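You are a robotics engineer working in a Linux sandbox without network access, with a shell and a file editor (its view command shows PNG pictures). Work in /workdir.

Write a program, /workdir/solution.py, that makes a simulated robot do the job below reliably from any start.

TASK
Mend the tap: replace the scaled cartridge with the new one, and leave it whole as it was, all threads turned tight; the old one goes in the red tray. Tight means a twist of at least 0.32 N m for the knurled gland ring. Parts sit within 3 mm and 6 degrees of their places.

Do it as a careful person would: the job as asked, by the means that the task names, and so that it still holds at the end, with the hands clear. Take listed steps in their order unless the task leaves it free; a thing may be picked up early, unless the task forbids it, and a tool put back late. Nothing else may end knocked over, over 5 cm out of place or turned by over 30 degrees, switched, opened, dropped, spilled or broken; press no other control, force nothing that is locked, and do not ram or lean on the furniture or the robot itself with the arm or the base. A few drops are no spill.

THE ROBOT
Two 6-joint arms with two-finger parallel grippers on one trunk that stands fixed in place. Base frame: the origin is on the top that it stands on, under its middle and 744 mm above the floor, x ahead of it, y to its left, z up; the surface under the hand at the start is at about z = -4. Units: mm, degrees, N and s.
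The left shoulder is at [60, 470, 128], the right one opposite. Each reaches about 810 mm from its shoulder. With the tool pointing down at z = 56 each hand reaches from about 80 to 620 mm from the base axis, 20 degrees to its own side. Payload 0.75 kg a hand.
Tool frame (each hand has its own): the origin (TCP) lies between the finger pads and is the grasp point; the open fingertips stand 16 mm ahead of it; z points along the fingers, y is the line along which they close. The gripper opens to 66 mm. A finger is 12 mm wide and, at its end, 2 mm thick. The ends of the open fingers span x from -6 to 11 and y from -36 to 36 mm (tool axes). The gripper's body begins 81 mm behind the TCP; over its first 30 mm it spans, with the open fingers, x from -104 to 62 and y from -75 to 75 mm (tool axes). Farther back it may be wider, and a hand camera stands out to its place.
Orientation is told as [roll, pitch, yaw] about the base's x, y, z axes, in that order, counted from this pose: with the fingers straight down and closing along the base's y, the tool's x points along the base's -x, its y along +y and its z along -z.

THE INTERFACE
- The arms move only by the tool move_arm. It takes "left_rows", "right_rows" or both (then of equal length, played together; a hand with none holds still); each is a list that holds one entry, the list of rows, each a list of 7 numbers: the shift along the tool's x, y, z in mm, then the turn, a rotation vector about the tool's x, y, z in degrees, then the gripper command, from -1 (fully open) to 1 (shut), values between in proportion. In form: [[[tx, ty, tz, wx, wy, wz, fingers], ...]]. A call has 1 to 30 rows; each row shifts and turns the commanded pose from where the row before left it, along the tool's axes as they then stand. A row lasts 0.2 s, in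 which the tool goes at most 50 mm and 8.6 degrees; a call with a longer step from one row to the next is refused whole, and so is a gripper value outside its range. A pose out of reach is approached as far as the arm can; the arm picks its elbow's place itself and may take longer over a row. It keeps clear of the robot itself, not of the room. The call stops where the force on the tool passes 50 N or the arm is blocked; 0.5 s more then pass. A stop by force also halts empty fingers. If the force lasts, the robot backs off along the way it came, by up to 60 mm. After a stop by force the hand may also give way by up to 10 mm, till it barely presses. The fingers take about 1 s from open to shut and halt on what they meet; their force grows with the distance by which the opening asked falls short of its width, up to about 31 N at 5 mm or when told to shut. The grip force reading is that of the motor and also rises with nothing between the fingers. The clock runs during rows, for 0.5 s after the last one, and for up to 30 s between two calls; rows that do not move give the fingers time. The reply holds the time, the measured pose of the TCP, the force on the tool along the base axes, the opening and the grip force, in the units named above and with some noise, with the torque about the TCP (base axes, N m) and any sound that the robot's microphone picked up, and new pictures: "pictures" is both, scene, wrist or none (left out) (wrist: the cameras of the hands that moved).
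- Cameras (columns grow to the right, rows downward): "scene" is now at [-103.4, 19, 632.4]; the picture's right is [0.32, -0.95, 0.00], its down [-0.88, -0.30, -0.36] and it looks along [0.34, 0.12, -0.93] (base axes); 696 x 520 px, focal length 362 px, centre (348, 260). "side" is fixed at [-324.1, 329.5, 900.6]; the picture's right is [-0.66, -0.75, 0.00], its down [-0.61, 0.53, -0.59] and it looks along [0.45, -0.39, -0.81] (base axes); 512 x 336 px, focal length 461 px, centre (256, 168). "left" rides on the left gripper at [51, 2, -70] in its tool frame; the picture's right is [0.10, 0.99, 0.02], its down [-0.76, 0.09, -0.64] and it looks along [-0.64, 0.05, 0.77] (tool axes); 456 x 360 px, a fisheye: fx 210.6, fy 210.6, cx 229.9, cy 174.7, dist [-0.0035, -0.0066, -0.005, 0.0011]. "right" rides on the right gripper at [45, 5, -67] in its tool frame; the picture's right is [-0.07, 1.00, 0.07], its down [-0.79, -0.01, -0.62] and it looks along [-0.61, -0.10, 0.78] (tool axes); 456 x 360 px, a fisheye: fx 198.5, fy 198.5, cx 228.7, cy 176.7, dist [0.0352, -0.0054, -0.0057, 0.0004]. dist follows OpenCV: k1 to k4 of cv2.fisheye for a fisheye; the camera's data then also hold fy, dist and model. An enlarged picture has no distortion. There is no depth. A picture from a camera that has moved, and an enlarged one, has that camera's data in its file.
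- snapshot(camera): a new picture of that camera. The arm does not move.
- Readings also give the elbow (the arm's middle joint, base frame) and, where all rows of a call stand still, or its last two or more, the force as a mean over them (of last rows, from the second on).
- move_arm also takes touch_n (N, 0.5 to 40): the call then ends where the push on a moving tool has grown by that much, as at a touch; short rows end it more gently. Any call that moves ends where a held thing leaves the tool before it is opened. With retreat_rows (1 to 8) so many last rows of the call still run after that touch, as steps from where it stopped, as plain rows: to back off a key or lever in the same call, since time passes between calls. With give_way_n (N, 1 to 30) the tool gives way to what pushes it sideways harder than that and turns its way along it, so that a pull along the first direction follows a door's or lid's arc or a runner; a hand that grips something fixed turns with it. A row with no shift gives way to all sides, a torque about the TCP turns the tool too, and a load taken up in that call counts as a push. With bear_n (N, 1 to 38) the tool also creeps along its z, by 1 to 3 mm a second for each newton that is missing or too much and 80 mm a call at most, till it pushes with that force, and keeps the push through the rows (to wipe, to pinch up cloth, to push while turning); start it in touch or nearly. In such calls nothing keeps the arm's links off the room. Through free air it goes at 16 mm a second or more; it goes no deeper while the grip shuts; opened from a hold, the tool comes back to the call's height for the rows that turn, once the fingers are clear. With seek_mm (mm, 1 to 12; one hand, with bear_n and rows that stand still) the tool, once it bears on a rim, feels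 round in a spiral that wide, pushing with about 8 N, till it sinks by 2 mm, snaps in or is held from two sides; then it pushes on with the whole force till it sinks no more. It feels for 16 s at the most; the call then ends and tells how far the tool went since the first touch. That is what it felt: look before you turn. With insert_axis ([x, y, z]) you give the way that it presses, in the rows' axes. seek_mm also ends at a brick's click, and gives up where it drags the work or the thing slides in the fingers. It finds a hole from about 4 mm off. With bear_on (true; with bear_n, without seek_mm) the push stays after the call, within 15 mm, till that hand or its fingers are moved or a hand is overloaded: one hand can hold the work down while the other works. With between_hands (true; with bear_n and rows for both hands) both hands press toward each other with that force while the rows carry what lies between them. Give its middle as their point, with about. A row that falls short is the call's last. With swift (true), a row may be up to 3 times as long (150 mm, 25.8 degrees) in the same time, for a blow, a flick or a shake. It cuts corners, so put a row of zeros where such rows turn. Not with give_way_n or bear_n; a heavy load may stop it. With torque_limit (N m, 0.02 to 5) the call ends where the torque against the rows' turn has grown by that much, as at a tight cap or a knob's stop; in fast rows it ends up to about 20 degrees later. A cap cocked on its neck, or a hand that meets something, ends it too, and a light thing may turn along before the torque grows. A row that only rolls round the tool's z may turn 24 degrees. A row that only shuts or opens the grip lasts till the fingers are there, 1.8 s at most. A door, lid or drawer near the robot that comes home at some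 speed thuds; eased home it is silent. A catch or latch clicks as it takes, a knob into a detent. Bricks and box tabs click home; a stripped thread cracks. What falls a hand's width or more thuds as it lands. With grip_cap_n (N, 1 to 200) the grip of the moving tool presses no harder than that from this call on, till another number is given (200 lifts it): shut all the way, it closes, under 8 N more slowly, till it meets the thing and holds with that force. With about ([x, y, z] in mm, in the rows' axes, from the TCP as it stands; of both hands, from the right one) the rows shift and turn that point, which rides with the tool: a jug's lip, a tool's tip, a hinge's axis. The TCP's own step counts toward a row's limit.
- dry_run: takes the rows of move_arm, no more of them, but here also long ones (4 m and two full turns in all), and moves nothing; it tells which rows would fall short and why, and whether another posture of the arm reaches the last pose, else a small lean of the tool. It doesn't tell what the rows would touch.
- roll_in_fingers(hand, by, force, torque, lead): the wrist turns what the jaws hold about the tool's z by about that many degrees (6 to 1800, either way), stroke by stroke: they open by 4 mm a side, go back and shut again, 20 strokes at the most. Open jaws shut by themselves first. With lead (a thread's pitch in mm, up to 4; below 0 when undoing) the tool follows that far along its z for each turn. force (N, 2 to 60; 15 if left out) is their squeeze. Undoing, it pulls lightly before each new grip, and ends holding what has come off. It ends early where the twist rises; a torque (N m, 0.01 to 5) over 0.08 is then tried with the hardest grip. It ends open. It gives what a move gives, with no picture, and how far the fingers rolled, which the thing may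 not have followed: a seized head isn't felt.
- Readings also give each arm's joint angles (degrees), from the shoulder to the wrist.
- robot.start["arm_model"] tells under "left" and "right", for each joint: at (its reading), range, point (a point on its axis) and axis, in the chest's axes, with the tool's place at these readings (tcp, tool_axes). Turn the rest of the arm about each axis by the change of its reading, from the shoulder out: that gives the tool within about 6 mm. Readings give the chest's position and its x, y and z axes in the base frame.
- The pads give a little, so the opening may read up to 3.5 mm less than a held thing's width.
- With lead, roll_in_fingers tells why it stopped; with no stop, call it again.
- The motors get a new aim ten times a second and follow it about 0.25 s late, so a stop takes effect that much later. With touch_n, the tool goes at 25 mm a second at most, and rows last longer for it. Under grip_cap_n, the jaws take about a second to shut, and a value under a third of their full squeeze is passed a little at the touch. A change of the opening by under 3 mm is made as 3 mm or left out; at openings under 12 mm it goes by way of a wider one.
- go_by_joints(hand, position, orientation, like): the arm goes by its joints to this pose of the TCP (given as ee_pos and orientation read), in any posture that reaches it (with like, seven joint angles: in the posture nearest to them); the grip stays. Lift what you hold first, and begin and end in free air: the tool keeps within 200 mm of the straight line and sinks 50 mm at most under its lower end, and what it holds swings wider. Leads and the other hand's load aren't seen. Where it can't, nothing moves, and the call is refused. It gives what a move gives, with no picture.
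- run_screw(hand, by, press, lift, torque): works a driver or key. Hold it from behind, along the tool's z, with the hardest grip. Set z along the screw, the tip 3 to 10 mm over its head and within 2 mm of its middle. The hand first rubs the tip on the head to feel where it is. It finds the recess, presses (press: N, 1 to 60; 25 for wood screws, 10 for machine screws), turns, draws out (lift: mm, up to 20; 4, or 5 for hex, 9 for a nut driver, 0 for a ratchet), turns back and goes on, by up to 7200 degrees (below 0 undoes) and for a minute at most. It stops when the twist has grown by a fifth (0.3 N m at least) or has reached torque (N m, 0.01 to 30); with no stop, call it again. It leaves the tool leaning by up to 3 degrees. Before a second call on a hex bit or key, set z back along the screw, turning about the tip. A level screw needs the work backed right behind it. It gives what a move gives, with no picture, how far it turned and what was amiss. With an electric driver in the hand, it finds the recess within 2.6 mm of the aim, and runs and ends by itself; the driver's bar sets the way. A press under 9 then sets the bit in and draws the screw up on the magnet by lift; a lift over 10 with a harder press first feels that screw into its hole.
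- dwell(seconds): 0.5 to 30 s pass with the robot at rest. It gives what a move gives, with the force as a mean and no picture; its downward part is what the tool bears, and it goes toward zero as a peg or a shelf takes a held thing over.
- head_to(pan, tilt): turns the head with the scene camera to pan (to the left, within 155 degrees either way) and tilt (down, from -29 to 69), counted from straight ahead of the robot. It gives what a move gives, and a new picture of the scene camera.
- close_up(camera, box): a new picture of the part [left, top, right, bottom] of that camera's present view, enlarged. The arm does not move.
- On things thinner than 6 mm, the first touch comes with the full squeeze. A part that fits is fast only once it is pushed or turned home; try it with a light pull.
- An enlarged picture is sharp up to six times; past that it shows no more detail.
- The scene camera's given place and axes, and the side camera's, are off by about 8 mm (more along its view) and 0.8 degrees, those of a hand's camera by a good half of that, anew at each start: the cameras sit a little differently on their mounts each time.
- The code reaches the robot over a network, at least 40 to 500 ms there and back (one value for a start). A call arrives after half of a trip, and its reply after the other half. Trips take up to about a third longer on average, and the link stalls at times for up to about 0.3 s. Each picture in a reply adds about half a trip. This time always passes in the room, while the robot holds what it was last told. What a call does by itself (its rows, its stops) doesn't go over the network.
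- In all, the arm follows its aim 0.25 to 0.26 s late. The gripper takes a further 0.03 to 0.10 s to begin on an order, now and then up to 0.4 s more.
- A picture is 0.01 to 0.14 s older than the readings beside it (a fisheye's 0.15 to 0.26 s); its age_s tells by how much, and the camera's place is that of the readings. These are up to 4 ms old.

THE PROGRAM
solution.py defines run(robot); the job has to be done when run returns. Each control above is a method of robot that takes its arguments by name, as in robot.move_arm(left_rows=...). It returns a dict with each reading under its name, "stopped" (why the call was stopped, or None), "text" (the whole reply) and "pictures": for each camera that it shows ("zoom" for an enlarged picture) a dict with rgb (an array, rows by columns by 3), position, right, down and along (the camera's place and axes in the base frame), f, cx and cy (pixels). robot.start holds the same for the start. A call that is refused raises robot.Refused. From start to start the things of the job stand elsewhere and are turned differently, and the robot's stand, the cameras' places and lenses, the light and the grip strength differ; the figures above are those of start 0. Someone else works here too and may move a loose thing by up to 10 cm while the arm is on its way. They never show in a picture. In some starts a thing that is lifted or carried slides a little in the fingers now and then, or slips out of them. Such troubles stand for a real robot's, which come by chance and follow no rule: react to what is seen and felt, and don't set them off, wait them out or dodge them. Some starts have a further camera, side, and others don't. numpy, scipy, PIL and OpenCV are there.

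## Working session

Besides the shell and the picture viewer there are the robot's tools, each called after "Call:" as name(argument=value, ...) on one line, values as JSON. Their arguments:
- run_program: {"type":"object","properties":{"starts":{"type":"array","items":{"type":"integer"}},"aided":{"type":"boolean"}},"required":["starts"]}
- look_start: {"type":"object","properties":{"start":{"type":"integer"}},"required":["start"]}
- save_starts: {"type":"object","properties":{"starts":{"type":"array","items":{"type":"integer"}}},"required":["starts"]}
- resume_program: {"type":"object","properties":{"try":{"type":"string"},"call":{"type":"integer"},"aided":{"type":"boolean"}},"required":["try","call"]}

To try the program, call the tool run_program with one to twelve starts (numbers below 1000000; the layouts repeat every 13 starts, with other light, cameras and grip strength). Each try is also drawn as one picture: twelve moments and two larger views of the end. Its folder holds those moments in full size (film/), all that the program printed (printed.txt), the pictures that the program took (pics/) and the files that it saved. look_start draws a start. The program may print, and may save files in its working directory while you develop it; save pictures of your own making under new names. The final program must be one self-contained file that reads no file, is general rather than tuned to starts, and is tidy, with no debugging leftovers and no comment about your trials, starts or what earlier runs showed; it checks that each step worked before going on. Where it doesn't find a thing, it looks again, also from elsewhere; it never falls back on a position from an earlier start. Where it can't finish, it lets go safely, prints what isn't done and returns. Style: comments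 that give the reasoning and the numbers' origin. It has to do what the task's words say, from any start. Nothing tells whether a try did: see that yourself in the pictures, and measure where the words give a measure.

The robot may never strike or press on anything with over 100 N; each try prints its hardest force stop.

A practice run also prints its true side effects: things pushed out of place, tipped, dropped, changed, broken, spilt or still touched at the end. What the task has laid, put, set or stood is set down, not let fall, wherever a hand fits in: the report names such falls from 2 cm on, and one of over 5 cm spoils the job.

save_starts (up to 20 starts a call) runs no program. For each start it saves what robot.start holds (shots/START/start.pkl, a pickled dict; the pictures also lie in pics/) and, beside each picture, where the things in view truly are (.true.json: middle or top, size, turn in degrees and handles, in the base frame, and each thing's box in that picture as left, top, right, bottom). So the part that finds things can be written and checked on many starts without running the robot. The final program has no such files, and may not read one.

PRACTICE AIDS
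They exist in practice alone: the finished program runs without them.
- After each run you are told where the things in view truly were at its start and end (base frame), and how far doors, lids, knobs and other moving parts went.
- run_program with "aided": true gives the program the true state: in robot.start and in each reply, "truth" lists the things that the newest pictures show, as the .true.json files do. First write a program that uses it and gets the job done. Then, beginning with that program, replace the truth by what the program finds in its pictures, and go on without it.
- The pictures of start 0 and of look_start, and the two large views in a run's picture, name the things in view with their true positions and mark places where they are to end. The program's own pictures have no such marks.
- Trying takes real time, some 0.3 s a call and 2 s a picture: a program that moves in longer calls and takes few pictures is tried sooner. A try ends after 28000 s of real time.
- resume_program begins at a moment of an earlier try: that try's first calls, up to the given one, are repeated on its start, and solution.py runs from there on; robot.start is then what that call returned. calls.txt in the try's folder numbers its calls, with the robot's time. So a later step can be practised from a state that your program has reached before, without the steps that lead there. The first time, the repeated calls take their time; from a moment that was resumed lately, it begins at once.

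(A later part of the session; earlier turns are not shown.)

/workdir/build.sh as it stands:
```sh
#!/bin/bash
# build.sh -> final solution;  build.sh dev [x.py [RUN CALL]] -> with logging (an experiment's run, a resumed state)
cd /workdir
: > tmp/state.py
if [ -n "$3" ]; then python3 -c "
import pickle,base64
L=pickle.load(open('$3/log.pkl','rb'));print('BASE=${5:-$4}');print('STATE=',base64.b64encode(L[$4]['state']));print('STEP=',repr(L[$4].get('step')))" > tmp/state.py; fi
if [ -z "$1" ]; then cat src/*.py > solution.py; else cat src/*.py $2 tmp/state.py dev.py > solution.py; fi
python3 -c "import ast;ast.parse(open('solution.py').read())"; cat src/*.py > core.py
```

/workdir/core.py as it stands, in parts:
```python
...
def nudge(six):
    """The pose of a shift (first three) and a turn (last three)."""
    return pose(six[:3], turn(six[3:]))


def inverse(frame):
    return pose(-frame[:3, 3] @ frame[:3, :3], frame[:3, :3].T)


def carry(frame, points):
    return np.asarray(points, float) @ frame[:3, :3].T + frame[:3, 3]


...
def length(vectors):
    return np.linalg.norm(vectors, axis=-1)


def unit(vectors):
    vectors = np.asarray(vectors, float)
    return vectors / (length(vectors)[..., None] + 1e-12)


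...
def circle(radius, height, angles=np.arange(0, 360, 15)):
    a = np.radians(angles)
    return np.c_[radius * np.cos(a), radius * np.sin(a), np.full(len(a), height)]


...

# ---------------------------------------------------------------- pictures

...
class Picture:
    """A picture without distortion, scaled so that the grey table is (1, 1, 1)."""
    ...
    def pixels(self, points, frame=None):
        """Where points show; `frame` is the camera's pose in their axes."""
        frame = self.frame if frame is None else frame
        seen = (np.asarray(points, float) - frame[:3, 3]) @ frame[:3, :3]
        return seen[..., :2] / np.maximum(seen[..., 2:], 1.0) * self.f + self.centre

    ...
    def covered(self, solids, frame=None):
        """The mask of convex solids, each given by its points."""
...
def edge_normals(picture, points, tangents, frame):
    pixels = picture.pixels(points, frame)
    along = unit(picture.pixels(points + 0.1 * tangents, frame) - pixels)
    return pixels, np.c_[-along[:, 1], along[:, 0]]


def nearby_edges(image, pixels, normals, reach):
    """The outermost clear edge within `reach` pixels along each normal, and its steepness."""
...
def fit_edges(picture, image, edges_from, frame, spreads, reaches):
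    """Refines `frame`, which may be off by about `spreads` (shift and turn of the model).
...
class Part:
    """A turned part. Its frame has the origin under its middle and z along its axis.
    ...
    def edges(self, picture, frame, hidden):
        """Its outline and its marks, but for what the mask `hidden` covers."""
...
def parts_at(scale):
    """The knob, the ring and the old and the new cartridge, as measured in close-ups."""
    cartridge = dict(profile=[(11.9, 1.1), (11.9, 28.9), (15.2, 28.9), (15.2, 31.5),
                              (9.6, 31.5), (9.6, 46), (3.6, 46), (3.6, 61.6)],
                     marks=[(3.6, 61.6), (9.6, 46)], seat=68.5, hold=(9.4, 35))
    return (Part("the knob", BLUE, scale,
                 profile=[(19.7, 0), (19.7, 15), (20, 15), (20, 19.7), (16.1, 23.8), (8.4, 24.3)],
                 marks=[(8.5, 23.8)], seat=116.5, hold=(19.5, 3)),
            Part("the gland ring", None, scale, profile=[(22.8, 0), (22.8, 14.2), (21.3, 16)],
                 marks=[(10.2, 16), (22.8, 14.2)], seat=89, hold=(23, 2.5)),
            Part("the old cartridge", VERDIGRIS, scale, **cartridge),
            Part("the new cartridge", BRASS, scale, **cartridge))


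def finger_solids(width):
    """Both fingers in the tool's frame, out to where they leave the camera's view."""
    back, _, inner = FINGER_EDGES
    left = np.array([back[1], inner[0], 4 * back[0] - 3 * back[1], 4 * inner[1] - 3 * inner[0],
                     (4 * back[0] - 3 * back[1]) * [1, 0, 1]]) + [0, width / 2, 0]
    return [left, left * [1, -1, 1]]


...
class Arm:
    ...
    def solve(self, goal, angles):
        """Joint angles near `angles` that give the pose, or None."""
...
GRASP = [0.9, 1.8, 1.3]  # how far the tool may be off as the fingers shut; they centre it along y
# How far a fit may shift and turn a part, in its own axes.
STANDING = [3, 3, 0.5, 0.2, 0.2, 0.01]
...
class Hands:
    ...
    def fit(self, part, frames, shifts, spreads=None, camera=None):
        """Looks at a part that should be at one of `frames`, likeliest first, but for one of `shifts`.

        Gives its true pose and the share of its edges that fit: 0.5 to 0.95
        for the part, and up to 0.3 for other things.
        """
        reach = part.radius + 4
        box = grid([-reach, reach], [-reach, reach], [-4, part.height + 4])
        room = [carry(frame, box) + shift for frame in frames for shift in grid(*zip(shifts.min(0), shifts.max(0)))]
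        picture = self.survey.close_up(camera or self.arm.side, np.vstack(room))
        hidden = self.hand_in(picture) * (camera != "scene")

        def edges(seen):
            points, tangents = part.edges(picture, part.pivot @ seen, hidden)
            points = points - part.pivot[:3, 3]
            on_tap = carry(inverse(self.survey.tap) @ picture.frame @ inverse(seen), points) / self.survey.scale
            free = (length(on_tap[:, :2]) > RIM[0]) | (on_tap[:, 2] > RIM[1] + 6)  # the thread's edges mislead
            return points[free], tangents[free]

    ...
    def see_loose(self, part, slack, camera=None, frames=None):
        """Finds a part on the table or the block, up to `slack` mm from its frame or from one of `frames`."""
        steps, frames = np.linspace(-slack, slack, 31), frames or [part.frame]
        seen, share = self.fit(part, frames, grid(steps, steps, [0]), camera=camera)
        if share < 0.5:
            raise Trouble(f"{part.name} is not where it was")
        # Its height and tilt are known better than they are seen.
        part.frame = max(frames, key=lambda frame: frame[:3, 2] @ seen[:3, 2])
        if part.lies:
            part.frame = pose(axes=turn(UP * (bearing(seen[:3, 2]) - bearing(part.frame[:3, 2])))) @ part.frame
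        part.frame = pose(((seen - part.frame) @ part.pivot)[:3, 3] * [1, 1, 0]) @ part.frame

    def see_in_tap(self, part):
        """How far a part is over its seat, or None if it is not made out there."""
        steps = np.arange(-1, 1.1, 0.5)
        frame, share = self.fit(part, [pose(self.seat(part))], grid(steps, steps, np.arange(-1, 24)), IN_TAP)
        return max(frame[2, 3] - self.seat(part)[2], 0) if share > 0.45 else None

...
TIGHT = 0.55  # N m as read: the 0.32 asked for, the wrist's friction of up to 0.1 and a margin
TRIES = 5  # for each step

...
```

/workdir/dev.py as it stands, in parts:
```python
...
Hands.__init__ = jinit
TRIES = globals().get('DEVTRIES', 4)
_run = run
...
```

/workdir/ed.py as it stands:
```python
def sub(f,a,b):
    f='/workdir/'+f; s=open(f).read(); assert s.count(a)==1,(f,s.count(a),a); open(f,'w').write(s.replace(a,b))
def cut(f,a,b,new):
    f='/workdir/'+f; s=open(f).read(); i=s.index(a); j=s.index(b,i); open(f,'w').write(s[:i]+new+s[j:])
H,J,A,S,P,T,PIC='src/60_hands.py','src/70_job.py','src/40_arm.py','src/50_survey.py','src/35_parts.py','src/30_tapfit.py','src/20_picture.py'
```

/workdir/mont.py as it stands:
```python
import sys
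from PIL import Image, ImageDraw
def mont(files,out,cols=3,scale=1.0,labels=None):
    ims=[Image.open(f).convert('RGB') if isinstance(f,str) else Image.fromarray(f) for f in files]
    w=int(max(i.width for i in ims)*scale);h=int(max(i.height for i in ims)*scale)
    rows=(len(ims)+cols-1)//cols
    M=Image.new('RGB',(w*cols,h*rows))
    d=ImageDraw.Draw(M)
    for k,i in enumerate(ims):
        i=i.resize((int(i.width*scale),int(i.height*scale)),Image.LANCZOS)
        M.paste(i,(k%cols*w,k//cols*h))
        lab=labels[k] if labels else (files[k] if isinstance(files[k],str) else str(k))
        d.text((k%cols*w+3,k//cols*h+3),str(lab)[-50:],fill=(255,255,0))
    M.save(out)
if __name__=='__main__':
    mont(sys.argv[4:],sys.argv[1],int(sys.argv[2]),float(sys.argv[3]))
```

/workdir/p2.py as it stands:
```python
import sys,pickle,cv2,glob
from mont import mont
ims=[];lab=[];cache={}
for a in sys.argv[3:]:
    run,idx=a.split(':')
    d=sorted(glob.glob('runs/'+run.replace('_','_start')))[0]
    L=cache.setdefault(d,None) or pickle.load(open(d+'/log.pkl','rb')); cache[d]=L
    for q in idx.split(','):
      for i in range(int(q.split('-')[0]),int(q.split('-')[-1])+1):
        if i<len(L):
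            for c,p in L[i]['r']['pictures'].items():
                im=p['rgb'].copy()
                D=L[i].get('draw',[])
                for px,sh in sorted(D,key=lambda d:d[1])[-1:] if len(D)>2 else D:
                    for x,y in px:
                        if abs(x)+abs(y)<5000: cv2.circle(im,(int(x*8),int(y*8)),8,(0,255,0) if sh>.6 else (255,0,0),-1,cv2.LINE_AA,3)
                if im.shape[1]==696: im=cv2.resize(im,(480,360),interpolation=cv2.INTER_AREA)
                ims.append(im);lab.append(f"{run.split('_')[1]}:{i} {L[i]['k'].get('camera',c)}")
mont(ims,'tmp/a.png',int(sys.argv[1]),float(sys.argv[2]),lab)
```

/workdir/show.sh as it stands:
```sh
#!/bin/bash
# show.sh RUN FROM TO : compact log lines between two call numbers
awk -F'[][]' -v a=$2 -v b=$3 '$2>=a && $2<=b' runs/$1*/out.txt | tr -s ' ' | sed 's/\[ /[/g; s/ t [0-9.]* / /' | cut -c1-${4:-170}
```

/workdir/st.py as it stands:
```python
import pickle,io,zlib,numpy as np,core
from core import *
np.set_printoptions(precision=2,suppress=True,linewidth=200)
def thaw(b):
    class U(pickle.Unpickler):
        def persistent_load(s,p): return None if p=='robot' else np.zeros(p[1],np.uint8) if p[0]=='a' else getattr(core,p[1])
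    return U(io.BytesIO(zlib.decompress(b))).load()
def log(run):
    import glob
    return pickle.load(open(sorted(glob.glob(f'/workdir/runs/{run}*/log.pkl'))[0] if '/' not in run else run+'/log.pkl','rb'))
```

View /workdir/tmp/a.png

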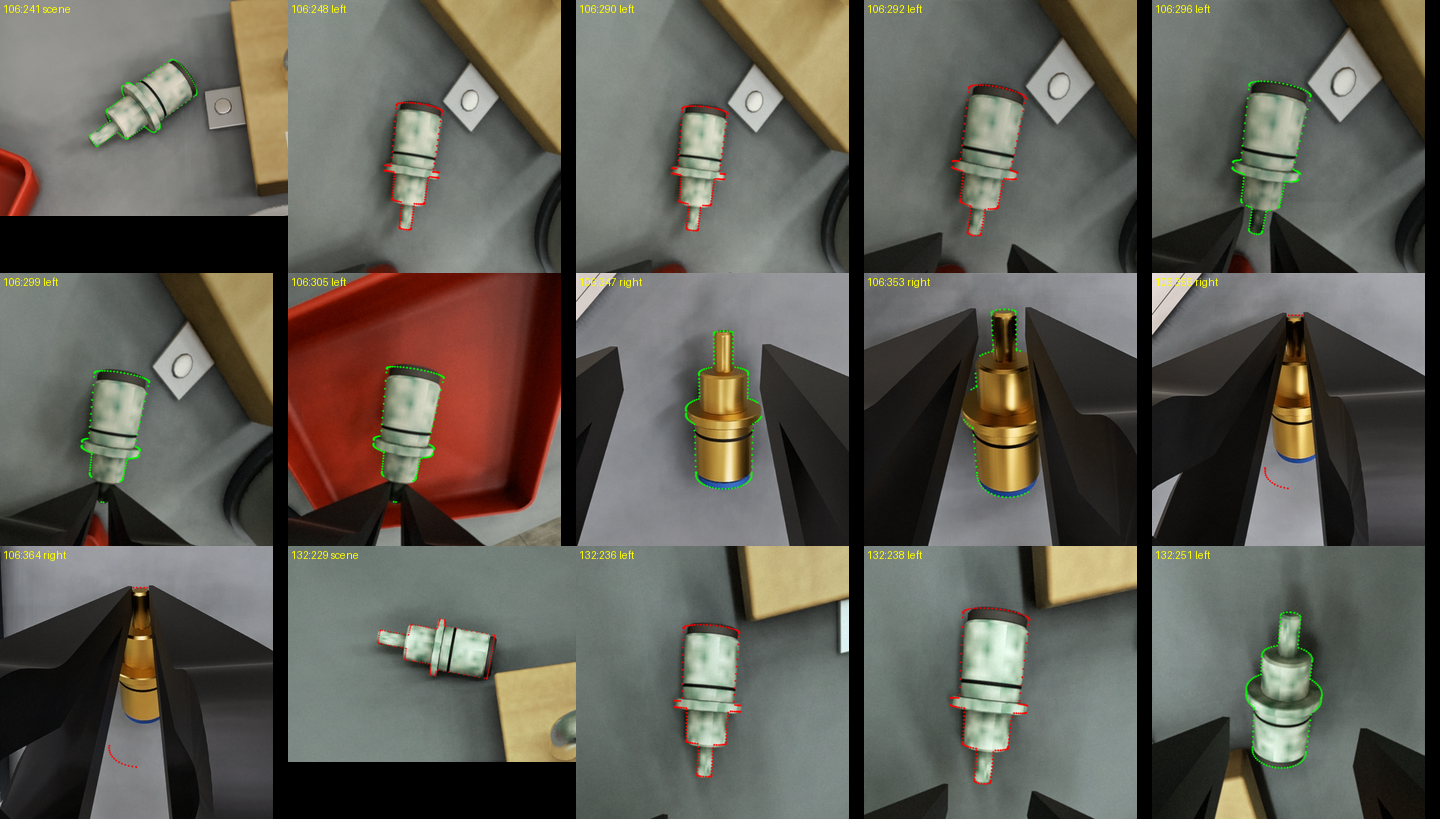

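```bash
cd /workdir && cat > tune4.py <<'EOF'
from st import *
import sys,glob,cv2
from mont import mont
def collect(runs,step=1):
    D=[]
    for d in runs:
        L=log(d);n=int(d.split('start')[1])
        for i,e in enumerate(L):
            if 'see' in e and 'cart' in e['see'][0] and e['see'][3]>0.44:
                name,f0,f1,sh,sp,side=e['see'][:6];cam=e['k']['camera']
                pic=Picture(e['r']['pictures']['zoom'],e['frame'])
                hid=np.zeros(pic.value.shape,np.uint8)
                if cam!='scene': hid=cv2.dilate(pic.covered([carry(e['tools'][cam],s) for s in finger_solids(e['widths'][cam])]),np.ones((13,13),np.uint8))
                if sp[0]==.1: continue
                kind='scene' if cam=='scene' else 'held' if sp[0]==.3 else 'loose'
                D.append(dict(l=f'{n}:{i}',name=name,pic=pic,hid=hid,f0=f0,f1=f1,sh=sh,sp=sp,scale=e['scale'],kind=kind,lies=f1[2,2]<.5,F=inverse(f1)@pic.frame))
    return D
def make(p,scale):
    pr=[(p[12],p[11]),(p[12],p[13]),(p[0],p[13]),(p[0],p[2]),(p[9],p[2]),(p[9],p[3]),(p[4],p[3]),(p[4],p[5]),(p[6],p[5]),(p[6],p[7])];mk=[(p[6],p[7]),(p[4],p[5])]
    return Part('',None,scale,pr,mk,0,(9.4,35))
if __name__=='__main__':
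  p=np.array([11.9,0,28.9,31.5,9.6,46,3.6,61.6,0,15.2,0,.5,10.7,4.5])
  D=collect(sorted(glob.glob('runs/03[89]_*')+glob.glob('runs/04[0-2]_*')+glob.glob('runs/036_*')[:3]))
  p0=p.copy()
  for it in range(7):
    A=np.eye(len(p))*30;b=(p0-p)*30;S={}
    for d in D:
        pic,hid,F=d['pic'],d['hid'],d['F'];part=make(p,d['scale'])
        sp=np.array([1,1,1,.5,.5,.01])*(.3 if d['kind']=='scene' else 1)
        F,inf,sh=fit_edges(pic,pic.rgb,lambda f:part.edges(pic,f,hid),inverse(d['f1'])@pic.frame,sp,(7,5));d['F']=F;d['sh2']=sh
        S.setdefault((d['name'][4:7],d['kind'],bool(d['lies'])),[]).append([d['sh'],sh])
        if sh<.4: continue
        pts,tg=part.edges(pic,F,hid);px,nm=edge_normals(pic,pts,tg,F);fo,st=nearby_edges(pic.rgb,px,nm,7)
        r=((fo-px)*nm).sum(1);w=(st>.025)/(1+(r/2)**2)
        rz=np.c_[length(pts[:,:2]),pts[:,2]];allr=np.vstack([part.profile,part.marks])
        k=length(rz[:,None]-allr).argmin(1);onrim=length(rz-allr[k])<1e-6
        k=np.where(onrim,k,abs(rz[:,:1]-part.profile[:,0]).argmin(1))
        J=[]
        for j in range(len(p)):
            q=make(p+.01*np.eye(len(p))[j],d['scale']);dd=(np.vstack([q.profile,q.marks])-allr)[k]
            J.append(((pic.pixels(pts+np.c_[unit(pts[:,:2])*dd[:,:1],dd[:,1]*onrim],F)-px)*nm).sum(1)/.01)
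        J=np.array(J).T;K=np.array([((pic.pixels(pts,nudge(.01*a)@F)-px)*nm).sum(1)/.01 for a in np.eye(6)]).T
        M=np.diag(w)-(K*w[:,None])@np.linalg.inv(K.T*w@K+np.diag(1/sp**2))@(K.T*w)
        A+=J.T@M@J;b+=J.T@M@r
    p=p+np.linalg.solve(A,b)
    if it%2==0: print(p)
  for k,v in sorted(S.items()): print(k,len(v),np.min(v,0),np.mean(v,0))
  ims=[];W=[d for d in sorted(D,key=lambda d:d['sh2']) if d['lies']][:4]
  for d in W:
    pic=d['pic'];px=pic.pixels(make(p,d['scale']).edges(pic,d['F'],d['hid'])[0],d['F']);lo=np.maximum(px.min(0).astype(int)-15,0);hi=px.max(0).astype(int)+15
    im=np.clip(pic.rgb[lo[1]:hi[1],lo[0]:hi[0]]*120,0,255).astype(np.uint8);s=500/max(im.shape);im=cv2.resize(im,None,fx=s,fy=s)
    for x,y in (px-lo+.5)*s: cv2.circle(im,(int(x),int(y)),1,(255,0,0),-1)
    ims.append(im)
  mont(ims,'tmp/a.png',4,.8,[d['l']+' %.2f'%d['sh2'] for d in W])
EOF
rm -f tmp/a.png; time python3 tune4.py
```

```text
[11.91  0.   28.8  31.7   9.56 46.33  3.61 61.77  0.   15.18  0.    0.19 10.78  4.19]
[11.91  0.   28.74 31.85  9.54 46.61  3.63 61.98  0.   15.17  0.    0.02 10.82  4.01]
[11.92  0.   28.73 31.89  9.53 46.71  3.63 62.07  0.   15.17  0.   -0.04 10.84  3.94]
[11.93  0.   28.74 31.9   9.53 46.74  3.63 62.11  0.   15.18  0.   -0.05 10.86  3.93]
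('new', 'held', False) 28 [0.65 0.57] [0.77 0.8 ]
('new', 'held', True) 7 [0.67 0.79] [0.79 0.89]
('new', 'loose', False) 30 [0.7  0.72] [0.8 0.8]
('new', 'loose', True) 18 [0.53 0.76] [0.71 0.87]
('new', 'scene', False) 8 [0.74 0.73] [0.8  0.82]
('new', 'scene', True) 3 [0.67 0.81] [0.71 0.83]
('old', 'held', False) 12 [0.57 0.49] [0.75 0.77]
('old', 'held', True) 6 [0.53 0.42] [0.68 0.7 ]
('old', 'loose', False) 9 [0.66 0.69] [0.73 0.77]
('old', 'loose', True) 14 [0.47 0.62] [0.56 0.73]
('old', 'scene', True) 7 [0.51 0.59] [0.55 0.68]
real	0m14.338s
user	0m12.936s
sys	0m0.994s
```

View /workdir/tmp/a.png

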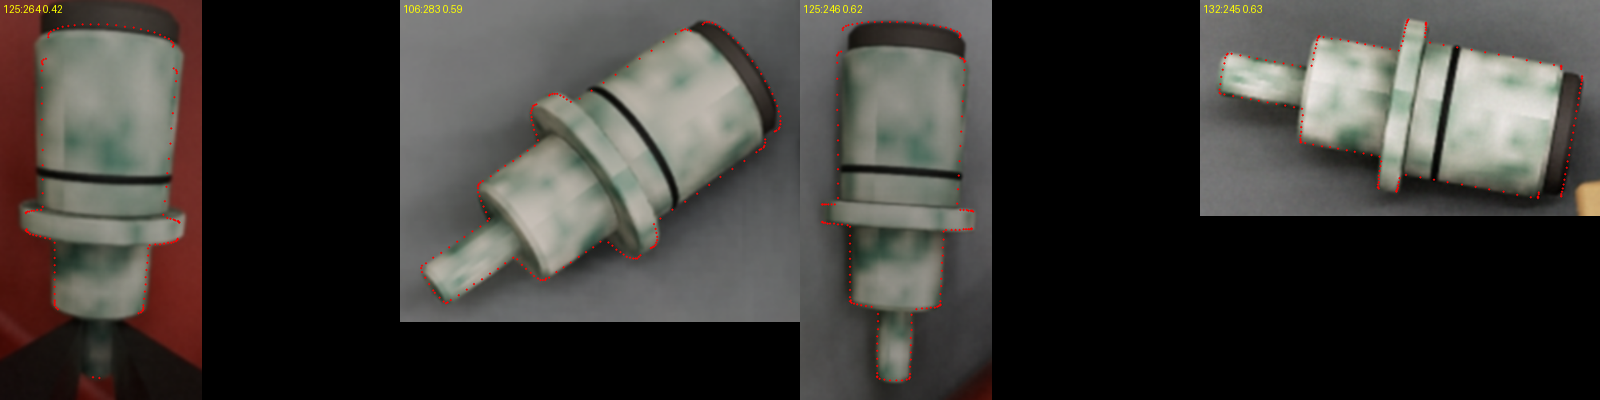

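```bash
cd /workdir && cat > q.py <<'EOF'
from ed import *
cut(P,'    cartridge = dict(','    return (Part(','''    cartridge = dict(profile=[(10.8, 0), (10.8, 4), (11.9, 4), (11.9, 28.7), (15.2, 28.7), (15.2, 31.9),
                              (9.5, 31.9), (9.5, 46.7), (3.6, 46.7), (3.6, 62.1)],
                     marks=[(3.6, 62.1), (9.5, 46.7)], seat=68.1, hold=(9.4, 35.2))
''')
sub(H,'        if share < 0.5:\n            raise','        if share < FITS:\n            raise')
sub(H,'if share > 0.45 else None','if share > FITS else None')
sub(H,'''        Gives its true pose and the share of its edges that fit: 0.5 to 0.95
        for the part, and up to 0.3 for other things.
''','''        Gives its true pose and the share of its edges that fit.
''')
sub(H,'# How far a fit may shift','FITS = 0.45  # of a model\'s edges, 0.55 to 0.95 fit the part itself, and up to 0.33 other things\n# How far a fit may shift')
sub(J,'TRIES = 5 ','TRIES = 8 ')
sub('dev.py',"get('DEVTRIES', 4)","get('DEVTRIES', 6)")
EOF
python3 q.py; ./build.sh dev
```

```text
(no output)
```

Call:
run_program(starts=[139,140,141,142,143,144,145,146,147,148,149,150], aided=true)

```text
start 139: the program ran to its end; ended at 524 s after 330 calls; force stops 0; side effects: none; picture: runs/043_start139/film.png
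truly, at the start (base frame, mm): new cartridge middle [63.0, -52.0, 26.0], turned -111.0 degrees; knurled gland ring middle [93.0, 119.0, 92.0], turned -154.0 degrees; blue tap knob middle [93.0, 119.0, 122.0], turned -105.0 degrees; red tray top [248.0, 371.0, -1.0], turned -137.0 degrees; red tray middle [248.0, 371.0, 11.0], turned -137.0 degrees
truly, at the end (base frame, mm): new cartridge middle [63.0, -52.0, 26.0], turned -111.0 degrees; knurled gland ring middle [615.0, 252.0, 3.0], turned 2.0 degrees; blue tap knob middle [-16.0, 192.0, 7.0], turned -125.0 degrees; scaled cartridge middle [93.0, 119.0, 93.0], turned -105.0 degrees; red tray top [248.0, 371.0, -1.0], turned -137.0 degrees; red tray middle [248.0, 371.0, 11.0], turned -137.0 degrees; leaflet middle [283.0, -86.0, 122.0], turned -87.0 degrees
163 undo_ring Trouble: stopped in row 8 (left hand): the held thing left the tool; the commanded pose is now the measured one
196 undo_ring Trouble: the fingers missed the gland ring
227 undo_ring Trouble: the fingers missed the gland ring
260 undo_ring Trouble: the fingers missed the gland ring
292 undo_ring Trouble: the fingers missed the gland ring
325 undo_ring Trouble: the fingers missed the gland ring
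Not done: take the gland ring off; put the old cartridge in the red tray; fit the new cartridge; screw the gland ring tight; press the knob on; leave the old cartridge in the red tray

start 140: the program ran to its end; ended at 674 s after 469 calls; force stops 0; side effects: none; picture: runs/043_start140/film.png
truly, at the start (base frame, mm): new cartridge middle [98.0, -253.0, 26.0], turned -66.0 degrees; knurled gland ring middle [139.0, -104.0, 92.0], turned -123.0 degrees; blue tap knob middle [139.0, -104.0, 122.0], turned -86.0 degrees; red tray top [125.0, 226.0, -1.0], turned -115.0 degrees; leaflet middle [437.0, -69.0, 131.0], turned -69.0 degrees
truly, at the end (base frame, mm): new cartridge middle [139.0, -104.0, 93.0], turned -69.0 degrees; knurled gland ring middle [139.0, -104.0, 91.0], turned 138.0 degrees; blue tap knob middle [139.0, -104.0, 122.0], turned -85.0 degrees; scaled cartridge middle [122.0, 223.0, 30.0], turned 101.0 degrees; red tray top [125.0, 226.0, -1.0], turned -115.0 degrees; red tray middle [125.0, 226.0, 11.0], turned -115.0 degrees; leaflet middle [437.0, -69.0, 131.0], turned -69.0 degrees
The tap is mended.

start 141: the program ran to its end; ended at 694 s after 483 calls; force stops 0; side effects: none; picture: runs/043_start141/film.png
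truly, at the start (base frame, mm): new cartridge middle [177.0, -262.0, 30.0], turned -100.0 degrees; knurled gland ring middle [139.0, -121.0, 100.0], turned -27.0 degrees; blue tap knob middle [139.0, -121.0, 131.0], turned -88.0 degrees; red tray top [58.0, 172.0, 2.0], turned -86.0 degrees; leaflet middle [359.0, -267.0, 131.0], turned -89.0 degrees
truly, at the end (base frame, mm): new cartridge middle [139.0, -122.0, 101.0], turned 157.0 degrees; knurled gland ring middle [139.0, -121.0, 98.0], turned 70.0 degrees; blue tap knob middle [139.0, -121.0, 131.0], turned -87.0 degrees; scaled cartridge middle [51.0, 171.0, 34.0], turned 57.0 degrees; red tray top [58.0, 172.0, 2.0], turned -86.0 degrees; leaflet middle [359.0, -267.0, 131.0], turned -89.0 degrees
The tap is mended.

start 142: the program ran to its end; ended at 765 s after 516 calls; force stops 0; side effects: none; picture: runs/043_start142/film.png
truly, at the start (base frame, mm): new cartridge middle [127.0, -345.0, 32.0], turned -115.0 degrees; knurled gland ring middle [128.0, -122.0, 100.0], turned -2.0 degrees; blue tap knob middle [128.0, -122.0, 132.0], turned -93.0 degrees; red tray top [128.0, 156.0, 3.0], turned -61.0 degrees; leaflet middle [401.0, -256.0, 136.0], turned -109.0 degrees
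truly, at the end (base frame, mm): new cartridge middle [128.0, -122.0, 102.0], turned -95.0 degrees; knurled gland ring middle [128.0, -122.0, 100.0], turned -115.0 degrees; blue tap knob middle [128.0, -122.0, 132.0], turned -93.0 degrees; scaled cartridge middle [125.0, 155.0, 36.0], turned 72.0 degrees; red tray top [128.0, 156.0, 3.0], turned -61.0 degrees; leaflet middle [401.0, -256.0, 136.0], turned -109.0 degrees; red tray middle [128.0, 156.0, 14.0], turned -61.0 degrees
262 insert_new Trouble: stopped in row 5 (right hand): the held thing left the tool; the commanded pose is now the measured one
359 screw_ring Trouble: the gland ring is not where it was
The tap is mended.

start 143: the program ran to its end; ended at 798 s after 473 calls; force stops 0; side effects: none; picture: runs/043_start143/film.png
truly, at the start (base frame, mm): new cartridge middle [110.0, -191.0, 28.0], turned -107.0 degrees; knurled gland ring middle [111.0, -55.0, 96.0], turned -99.0 degrees; blue tap knob middle [111.0, -55.0, 129.0], turned -99.0 degrees; red tray top [151.0, 264.0, 0.0], turned -98.0 degrees; leaflet middle [316.0, -243.0, 121.0], turned -82.0 degrees; red tray middle [151.0, 264.0, 11.0], turned -98.0 degrees
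truly, at the end (base frame, mm): new cartridge middle [111.0, -55.0, 99.0], turned -43.0 degrees; knurled gland ring middle [111.0, -55.0, 96.0], turned -55.0 degrees; blue tap knob middle [111.0, -55.0, 129.0], turned -105.0 degrees; scaled cartridge middle [150.0, 262.0, 32.0], turned 82.0 degrees; red tray top [151.0, 264.0, 0.0], turned -98.0 degrees; leaflet middle [316.0, -243.0, 121.0], turned -82.0 degrees; red tray middle [151.0, 264.0, 11.0], turned -98.0 degrees
312 screw_ring Trouble: the gland ring is not where it was
The tap is mended.

start 144: the program ran to its end; ended at 533 s after 352 calls; force stops 0; side effects: cw gland was dropped, not set down; picture: runs/043_start144/film.png
truly, at the start (base frame, mm): new cartridge middle [67.0, -342.0, 23.0], turned -125.0 degrees; knurled gland ring middle [107.0, -121.0, 89.0], turned -99.0 degrees; blue tap knob middle [107.0, -121.0, 121.0], turned -99.0 degrees; red tray top [142.0, 188.0, -4.0], turned -80.0 degrees; leaflet middle [336.0, -167.0, 132.0], turned -92.0 degrees
truly, at the end (base frame, mm): new cartridge middle [67.0, -342.0, 23.0], turned -125.0 degrees; knurled gland ring middle [-31.0, -120.0, 15.0], turned 84.0 degrees; blue tap knob middle [26.0, -235.0, 4.0], turned -63.0 degrees; scaled cartridge middle [107.0, -121.0, 92.0], turned -99.0 degrees; red tray top [142.0, 188.0, -4.0], turned -80.0 degrees; leaflet middle [336.0, -167.0, 132.0], turned -92.0 degrees; red tray middle [142.0, 188.0, 7.0], turned -80.0 degrees
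176 undo_ring Trouble: stopped in row 12 (right hand): the held thing left the tool; the commanded pose is now the measured one
209 undo_ring Trouble: the fingers missed the gland ring
243 undo_ring Trouble: the fingers missed the gland ring
278 undo_ring Trouble: the fingers missed the gland ring
313 undo_ring Trouble: the fingers missed the gland ring
347 undo_ring Trouble: the fingers missed the gland ring
Not done: take the gland ring off; put the old cartridge in the red tray; fit the new cartridge; screw the gland ring tight; press the knob on; leave the old cartridge in the red tray

start 145: the program ran to its end; ended at 816 s after 480 calls; force stops 0; side effects: none; picture: runs/043_start145/film.png
truly, at the start (base frame, mm): new cartridge middle [158.0, -313.0, 22.0], turned -94.0 degrees; knurled gland ring middle [137.0, -90.0, 88.0], turned 109.0 degrees; blue tap knob middle [137.0, -90.0, 119.0], turned -81.0 degrees; red tray top [48.0, 228.0, -6.0], turned -111.0 degrees; leaflet middle [358.0, -244.0, 125.0], turned -69.0 degrees
truly, at the end (base frame, mm): new cartridge middle [137.0, -90.0, 90.0], turned -96.0 degrees; knurled gland ring middle [137.0, -90.0, 87.0], turned 121.0 degrees; blue tap knob middle [137.0, -90.0, 119.0], turned -82.0 degrees; scaled cartridge middle [46.0, 226.0, 26.0], turned 83.0 degrees; red tray top [48.0, 228.0, -6.0], turned -111.0 degrees; leaflet middle [358.0, -244.0, 125.0], turned -69.0 degrees; red tray middle [48.0, 228.0, 5.0], turned -111.0 degrees
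The tap is mended.

start 146: the program ran to its end; ended at 968 s after 523 calls; force stops 0; side effects: none; picture: runs/043_start146/film.png
truly, at the start (base frame, mm): new cartridge middle [49.0, -226.0, 31.0], turned -108.0 degrees; knurled gland ring middle [119.0, -40.0, 99.0], turned -63.0 degrees; blue tap knob middle [119.0, -40.0, 130.0], turned -97.0 degrees; scaled cartridge middle [119.0, -40.0, 101.0], turned -97.0 degrees; red tray top [80.0, 187.0, 4.0], turned -81.0 degrees; leaflet middle [324.0, -73.0, 126.0], turned -104.0 degrees
truly, at the end (base frame, mm): new cartridge middle [119.0, -39.0, 100.0], turned -119.0 degrees; knurled gland ring middle [119.0, -40.0, 98.0], turned -133.0 degrees; blue tap knob middle [119.0, -40.0, 130.0], turned -97.0 degrees; scaled cartridge middle [78.0, 187.0, 35.0], turned 79.0 degrees; red tray top [80.0, 187.0, 4.0], turned -81.0 degrees; leaflet middle [324.0, -73.0, 126.0], turned -104.0 degrees; red tray middle [80.0, 187.0, 15.0], turned -81.0 degrees
The tap is mended.

start 147: the program ran to its end; ended at 687 s after 439 calls; force stops 0; side effects: none; picture: runs/043_start147/film.png
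truly, at the start (base frame, mm): new cartridge middle [5.0, -339.0, 23.0], turned -99.0 degrees; knurled gland ring middle [114.0, -108.0, 90.0], turned -91.0 degrees; blue tap knob middle [114.0, -108.0, 122.0], turned -91.0 degrees; scaled cartridge middle [114.0, -108.0, 93.0], turned -91.0 degrees; red tray top [110.0, 204.0, -5.0], turned -86.0 degrees; leaflet middle [342.0, -169.0, 121.0], turned -84.0 degrees
truly, at the end (base frame, mm): new cartridge middle [114.0, -108.0, 93.0], turned -130.0 degrees; knurled gland ring middle [114.0, -108.0, 90.0], turned -61.0 degrees; blue tap knob middle [114.0, -108.0, 122.0], turned -90.0 degrees; scaled cartridge middle [106.0, 202.0, 27.0], turned 65.0 degrees; red tray top [110.0, 204.0, -5.0], turned -86.0 degrees; leaflet middle [342.0, -169.0, 121.0], turned -84.0 degrees; red tray middle [110.0, 204.0, 6.0], turned -86.0 degrees
The tap is mended.

start 148: the program ran to its end; ended at 373 s after 255 calls; force stops 0; side effects: none; picture: runs/043_start148/film.png
truly, at the start (base frame, mm): new cartridge middle [36.0, -243.0, 24.0], turned -102.0 degrees; knurled gland ring middle [121.0, -21.0, 90.0], turned -5.0 degrees; blue tap knob middle [121.0, -21.0, 122.0], turned -99.0 degrees; scaled cartridge middle [121.0, -21.0, 93.0], turned -99.0 degrees; red tray top [176.0, 265.0, -4.0], turned -109.0 degrees; leaflet middle [328.0, -225.0, 120.0], turned -85.0 degrees; red tray middle [176.0, 265.0, 7.0], turned -109.0 degrees
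truly, at the end (base frame, mm): new cartridge middle [36.0, -243.0, 24.0], turned -102.0 degrees; knurled gland ring middle [121.0, -200.0, 1.0], turned -43.0 degrees; blue tap knob middle [49.0, -137.0, 5.0], turned -59.0 degrees; scaled cartridge middle [214.0, -10.0, 8.0], turned -18.0 degrees; red tray top [176.0, 265.0, -4.0], turned -109.0 degrees; leaflet middle [328.0, -225.0, 120.0], turned -85.0 degrees; red tray middle [176.0, 265.0, 7.0], turned -109.0 degrees
228 bin_old Trouble: stopped in row 10 (left hand): the held thing left the tool; the commanded pose is now the measured one
235 bin_old Trouble: the left hand finds no way for the old cartridge
240 bin_old Trouble: the left hand finds no way for the old cartridge
245 bin_old Trouble: the left hand finds no way for the old cartridge
250 bin_old Trouble: the left hand finds no way for the old cartridge
255 bin_old Trouble: the left hand finds no way for the old cartridge
Not done: put the old cartridge in the red tray; fit the new cartridge; screw the gland ring tight; press the knob on; leave the old cartridge in the red tray

start 149: the program ran to its end; ended at 674 s after 509 calls; force stops 0; side effects: none; picture: runs/043_start149/film.png
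truly, at the start (base frame, mm): new cartridge middle [140.0, -357.0, 21.0], turned -61.0 degrees; knurled gland ring middle [116.0, -125.0, 87.0], turned -90.0 degrees; blue tap knob middle [116.0, -125.0, 118.0], turned -90.0 degrees; red tray top [92.0, 191.0, -5.0], turned -84.0 degrees; leaflet middle [369.0, -218.0, 133.0], turned -107.0 degrees
truly, at the end (base frame, mm): new cartridge middle [116.0, -125.0, 89.0], turned -59.0 degrees; knurled gland ring middle [116.0, -125.0, 87.0], turned 154.0 degrees; blue tap knob middle [116.0, -125.0, 118.0], turned -90.0 degrees; scaled cartridge middle [91.0, 188.0, 26.0], turned 64.0 degrees; red tray top [92.0, 191.0, -5.0], turned -84.0 degrees; leaflet middle [369.0, -218.0, 133.0], turned -107.0 degrees; red tray middle [92.0, 191.0, 6.0], turned -84.0 degrees
The tap is mended.

start 150: the program ran to its end; ended at 655 s after 379 calls; force stops 0; side effects: none; picture: runs/043_start150/film.png
truly, at the start (base frame, mm): new cartridge middle [145.0, -345.0, 28.0], turned -105.0 degrees; knurled gland ring middle [130.0, -104.0, 96.0], turned -88.0 degrees; blue tap knob middle [130.0, -104.0, 129.0], turned -88.0 degrees; scaled cartridge middle [130.0, -104.0, 99.0], turned -88.0 degrees; red tray top [188.0, 110.0, -1.0], turned -100.0 degrees; leaflet middle [363.0, -194.0, 123.0], turned -70.0 degrees
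truly, at the end (base frame, mm): new cartridge middle [145.0, -345.0, 28.0], turned -105.0 degrees; knurled gland ring middle [7.0, -126.0, 4.0], turned 118.0 degrees; blue tap knob middle [69.0, -232.0, 9.0], turned -38.0 degrees; scaled cartridge middle [192.0, 108.0, 32.0], turned 26.0 degrees; red tray top [190.0, 110.0, -1.0], turned -100.0 degrees; leaflet middle [363.0, -194.0, 123.0], turned -70.0 degrees; red tray middle [190.0, 110.0, 10.0], turned -100.0 degrees
266 insert_new Trouble: the fingers missed the new cartridge
287 insert_new Trouble: the fingers missed the new cartridge
308 insert_new Trouble: the fingers missed the new cartridge
328 insert_new Trouble: the fingers missed the new cartridge
351 insert_new Trouble: the fingers missed the new cartridge
374 insert_new Trouble: the fingers missed the new cartridge
Not done: fit the new cartridge; screw the gland ring tight; press the knob on; leave the old cartridge in the red tray
```

```bash
cd /workdir && ./show.sh 043_start139 150 185 190 | sed 's/ Tz [-0-9.]*//; s/moved.*centre//' | awk 'NR>5 && NR<34'; echo;  ./show.sh 043_start144 168 198 190 | sed 's/ Tz [-0-9.]*//; s/moved.*centre//' | head -30; echo; ./show.sh 043_start150 240 262 150 | grep "SEE\|===" | sed 's/moved.*centre//'; ./show.sh 043_start148 226 236 150 | sed 's/moved.*centre//'
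```

```text
[165] ===== undo_ring
[166] l [272.2 394. 338.7] [-0.6 -1.8 -20.5] F [-3. -0.8 -9.4] w 58.6 0.0
[169] SEE loose ring share 0.1  [-94.2 222.3 5.8] tilt 0.2 ([615.0, 252.0, 3.0], 180)
[170] l [110. 181. 264.1] [0.5 8.7 -80. ] F [0.1 5. -0.7] w 58.6 0.1
[172] SEE loose ring share 0.1  [202. 104.1 5.9] tilt 0.1 ([615.0, 252.0, 3.0], 180)
[173] SEE loose ring share 0.08  [137.4 224. 6. ] tilt 0.1 ([615.0, 252.0, 3.0], 180)
[174] SEE loose ring share 0.0  [-80.9 -74.4 5.6] tilt 0.0 ([615.0, 252.0, 3.0], 180)
[175] SEE loose ring share 0.0  [-99.6 -66.4 5.6] tilt 0.0 ([615.0, 252.0, 3.0], 180)
[176] l [272.5 390.9 336.4] [-0.9 -1.1 -20.5] F [5.8 -2.9 9.6] w 58.6 0.1
[177] r [112.5 -179.9 255.8] [0.5 10.1 80.3] F [-1.4 -12.4 -6.8] w 65.9 0.0
[179] SEE loose ring share 0.14  [33.6 -30.4 6.1] tilt 0.1 ([615.0, 252.0, 3.0], 180)
[180] SEE loose ring share 0.0  [-8.9 -47.3 5.6] tilt 0.0 ([615.0, 252.0, 3.0], 180)
[181] SEE loose ring share 0.0  [-36.8 -29.8 5.6] tilt 0.0 ([615.0, 252.0, 3.0], 180)
[182] SEE loose ring share 0.0  [1.1 -76.6 5.6] tilt 0.1 ([615.0, 252.0, 3.0], 180)
[183] SEE loose ring share 0.0  [-56.6 -46.2 5.6] tilt 0.0 ([615.0, 252.0, 3.0], 180)
[184] SEE loose ring share 0.15  [317.8 -158.2 5.5] tilt 0.1 ([615.0, 252.0, 3.0], 180)
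[185] r [276.5 -390.2 328.6] [-0.2 0.5 19.8] F [1.9 1.3 -3. ] w 65.9 0.0

[168] r [108.5 -120.6 127.6] [-0.3 -0.5 -128.1] F [-0.6 -0.1 -10. ] w 45.1 33.0
[169] r [109.3 -122.6 127.8] [0.2 -0.7 -128. ] F [0.7 3.5 -6.2] w 45.1 32.7
[170] r [109.5 -121.3 128.7] [0. -0.5 -128. ] F [1.5 0.8 -6.5] w 45.1 32.6
[171] r [108.4 -121.4 128.5] [-0.2 -0.6 -128. ] F [-0.8 -0.1 -9. ] w 45.1 32.7
[172] r [109. -120.6 130. ] [-0.3 -0.5 -128. ] F [-1.3 -0.9 -9.6] w 45.1 33.1
[173] r [109.8 -120.7 175.2] [0.2 -0.9 -128.3] F [-0.2 -0.5 -10.6] w 45.1 32.1
[174] SEE held ring share 0.86  [109.5 -121.1 163.2] tilt 1.5 ([106.0, -121.0, 162.0], 1)
[176] r [37.2 -133.5 176.9] [1.1 0.1 163.4] F [-0.1 1.1 1.1] w 0.0 22.5 heard: thud stopped in row 12 (right hand): the held thing left the tool; the commanded pose is now the measur
[176] TROUBLE stopped in row 12 (right hand): the held thing left the tool; the commanded pose is now the measured one ['undo_ring', 'take_off', 'set_down', 'go_over']
[176] TRUTH scaled:[107, -121, 92] y-99 t0 blue:[26, -235, 4] y-63 t0 knurled:[-31, -120, 15] y84 t90 new:[67, -342, 23] y-125 t0
[177] r [37.5 -133.5 176.9] [1.1 0.2 163.4] F [-0.7 2.8 -5.2] w 0.0 22.2
[178] r [37.5 -133.5 176.9] [1.1 0.2 163.4] F [-0.9 1.3 1.4] w 59.5 0.1
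[178] ===== undo_ring
[179] r [276.3 -394.1 336.6] [0.9 -1.5 20. ] F [5.5 3.7 3.2] w 59.5 0.1
[182] SEE loose ring share 0.14  [-14.7 -125.6 2.8] tilt 0.1 ([-31.0, -120.0, 15.0], 90)
[183] SEE loose ring share 0.07  [-59.7 195.6 2.9] tilt 0.0 ([-31.0, -120.0, 15.0], 90)
[184] SEE loose ring share 0.15  [-42.3 324.1 3. ] tilt 0.1 ([-31.0, -120.0, 15.0], 90)
[185] r [111.7 -183. 262.7] [-0. 9.6 80. ] F [0.2 -3.1 2.5] w 59.5 0.0
[187] SEE loose ring share 0.13  [22.6 -34. 2.3] tilt 0.3 ([-31.0, -120.0, 15.0], 90)
[188] SEE loose ring share 0.13  [-37.6 -110.8 3.1] tilt 0.0 ([-31.0, -120.0, 15.0], 90)
[189] SEE loose ring share 0.2  [78.6 -348. 2.9] tilt 0.1 ([-31.0, -120.0, 15.0], 90)
[190] r [274.7 -393.5 330.4] [0.9 -0.1 20. ] F [7.6 3.9 7.3] w 59.5 0.1
[191] l [111.1 179.3 255.7] [-0.4 10. -80.2] F [-1.5 10.8 -4.9] w 65.9 0.1
[193] SEE loose ring share 0.28  [17. -39.4 3.1] tilt 0.3 ([-31.0, -120.0, 15.0], 90)
[194] SEE loose ring share 0.16  [41.1 18. 3.5] tilt 0.1 ([-31.0, -120.0, 15.0], 90)
[195] SEE loose ring share 0.0  [-17.6 6. 2.8] tilt 0.0 ([-31.0, -120.0, 15.0], 90)
[196] SEE loose ring share 0.0  [-89. -103.8 2.8] tilt 0.0 ([-31.0, -120.0, 15.0], 90)
[197] SEE loose ring share 0.0  [-92.6 -145. 2.8] tilt 0.0 ([-31.0, -120.0, 15.0], 90)
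[198] SEE loose ring share 0.0  [-5.4 53.9 2.8] tilt 0.0 ([-31.0, -120.0, 15.0], 90)

[251] ===== insert_new
[253] SEE loose new share 0.88  [189. 104.8 31.3] tilt 0.4 ([145.0, -345.0, 28.0], 0)
[260] SEE loose new share 0.87  [188.7 106.4 35.1] tilt 0.2 ([145.0, -345.0, 28.0], 0)
[262] SEE loose new share 0.87  [188.7 106.5 35. ] tilt 0.2 ([145.0, -345.0, 28.0], 0)
[226] l [166.5 44.2 75.2] [-1.1 -0.1 -176.2] F [-0.8 3.2 -7.7] Tz 0.03 w 17.8 29.8
[227] SEE held scaled share 0.86  [168.3 44.5 55.1] tilt 0.6 ([170.0, 45.0, 56.0], 1)
[228] l [167. 43.7 172.8] [-2. -0.3 -176.3] F [-3.6 11.5 -5.9] Tz -0.01 w 0.0 17.3 stopped in row 10 (left hand): the held thing left the tool; the co
[228] TROUBLE stopped in row 10 (left hand): the held thing left the tool; the commanded pose is now the measured one ['bin_old', 'fetch', 'pick_up', 
[228] TRUTH scaled:[214, -10, 8] y-18 t82 blue:[49, -137, 5] y-59 t0 knurled:[121, -200, 1] y-43 t0 new:[36, -243, 24] y-102 t0
[229] l [167.1 43.8 172.8] [-2. -0.2 -176.3] F [-0.1 -2.1 -3.8] Tz 0.02 w 0.0 17.6
[230] l [167.1 43.8 172.8] [-2. -0.2 -176.3] F [-0.1 -2.2 -2.9] Tz 0.03 w 33.0 0.2
[230] ===== bin_old
[231] l [266.5 396.9 333.9] [-1.1 -1.7 -20. ] F [-6.7 0.9 -7.6] Tz 0.07 w 33.0 0.0
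[234] SEE loose scaled share 0.72  [211.4 -10.1 9.9] tilt 81.8 ([214.0, -10.0, 8.0], 82)
[235] l [266.5 397.6 333.8] [-1.3 -1.8 -19.8] F [-7.1 2.3 -8. ] Tz -0.03 w 29.0 0.1
[235] TROUBLE the left hand finds no way for the old cartridge ['bin_old', 'fetch', 'stand_up', 'pick_up']
[235] TRUTH scaled:[214, -10, 8] y-18 t82 blue:[49, -137, 5] y-59 t0 knurled:[121, -200, 1] y-43 t0 new:[36, -243, 24] y-102 t0
[235] ===== bin_old
```

```bash
cd /workdir && ./show.sh 043_start139 158 163 150 | sed 's/ Tz [-0-9.]*//; s/moved.*centre//'; rm -f tmp/a.png; python3 p2.py 4 0.8 043_139:162,167,168,171 043_144:180,182,186,188 043_148:232,234 043_150:252,253
```

```text
[163] l [144.5 127.2 180.5] [0.2 0.2 21.7] F [-0.6 -0.1 -1.1] w 0.0 23.9 stopped in row 8 (left hand): the held thing left the tool; the comma
[163] TROUBLE stopped in row 8 (left hand): the held thing left the tool; the commanded pose is now the measured one ['undo_ring', 'take_off', 'set_do
[163] TRUTH scaled:[93, 119, 93] y-105 t0 blue:[-16, 192, 7] y-125 t0 knurled:[615, 252, 3] y2 t180 new:[63, -52, 26] y-111 t0
```

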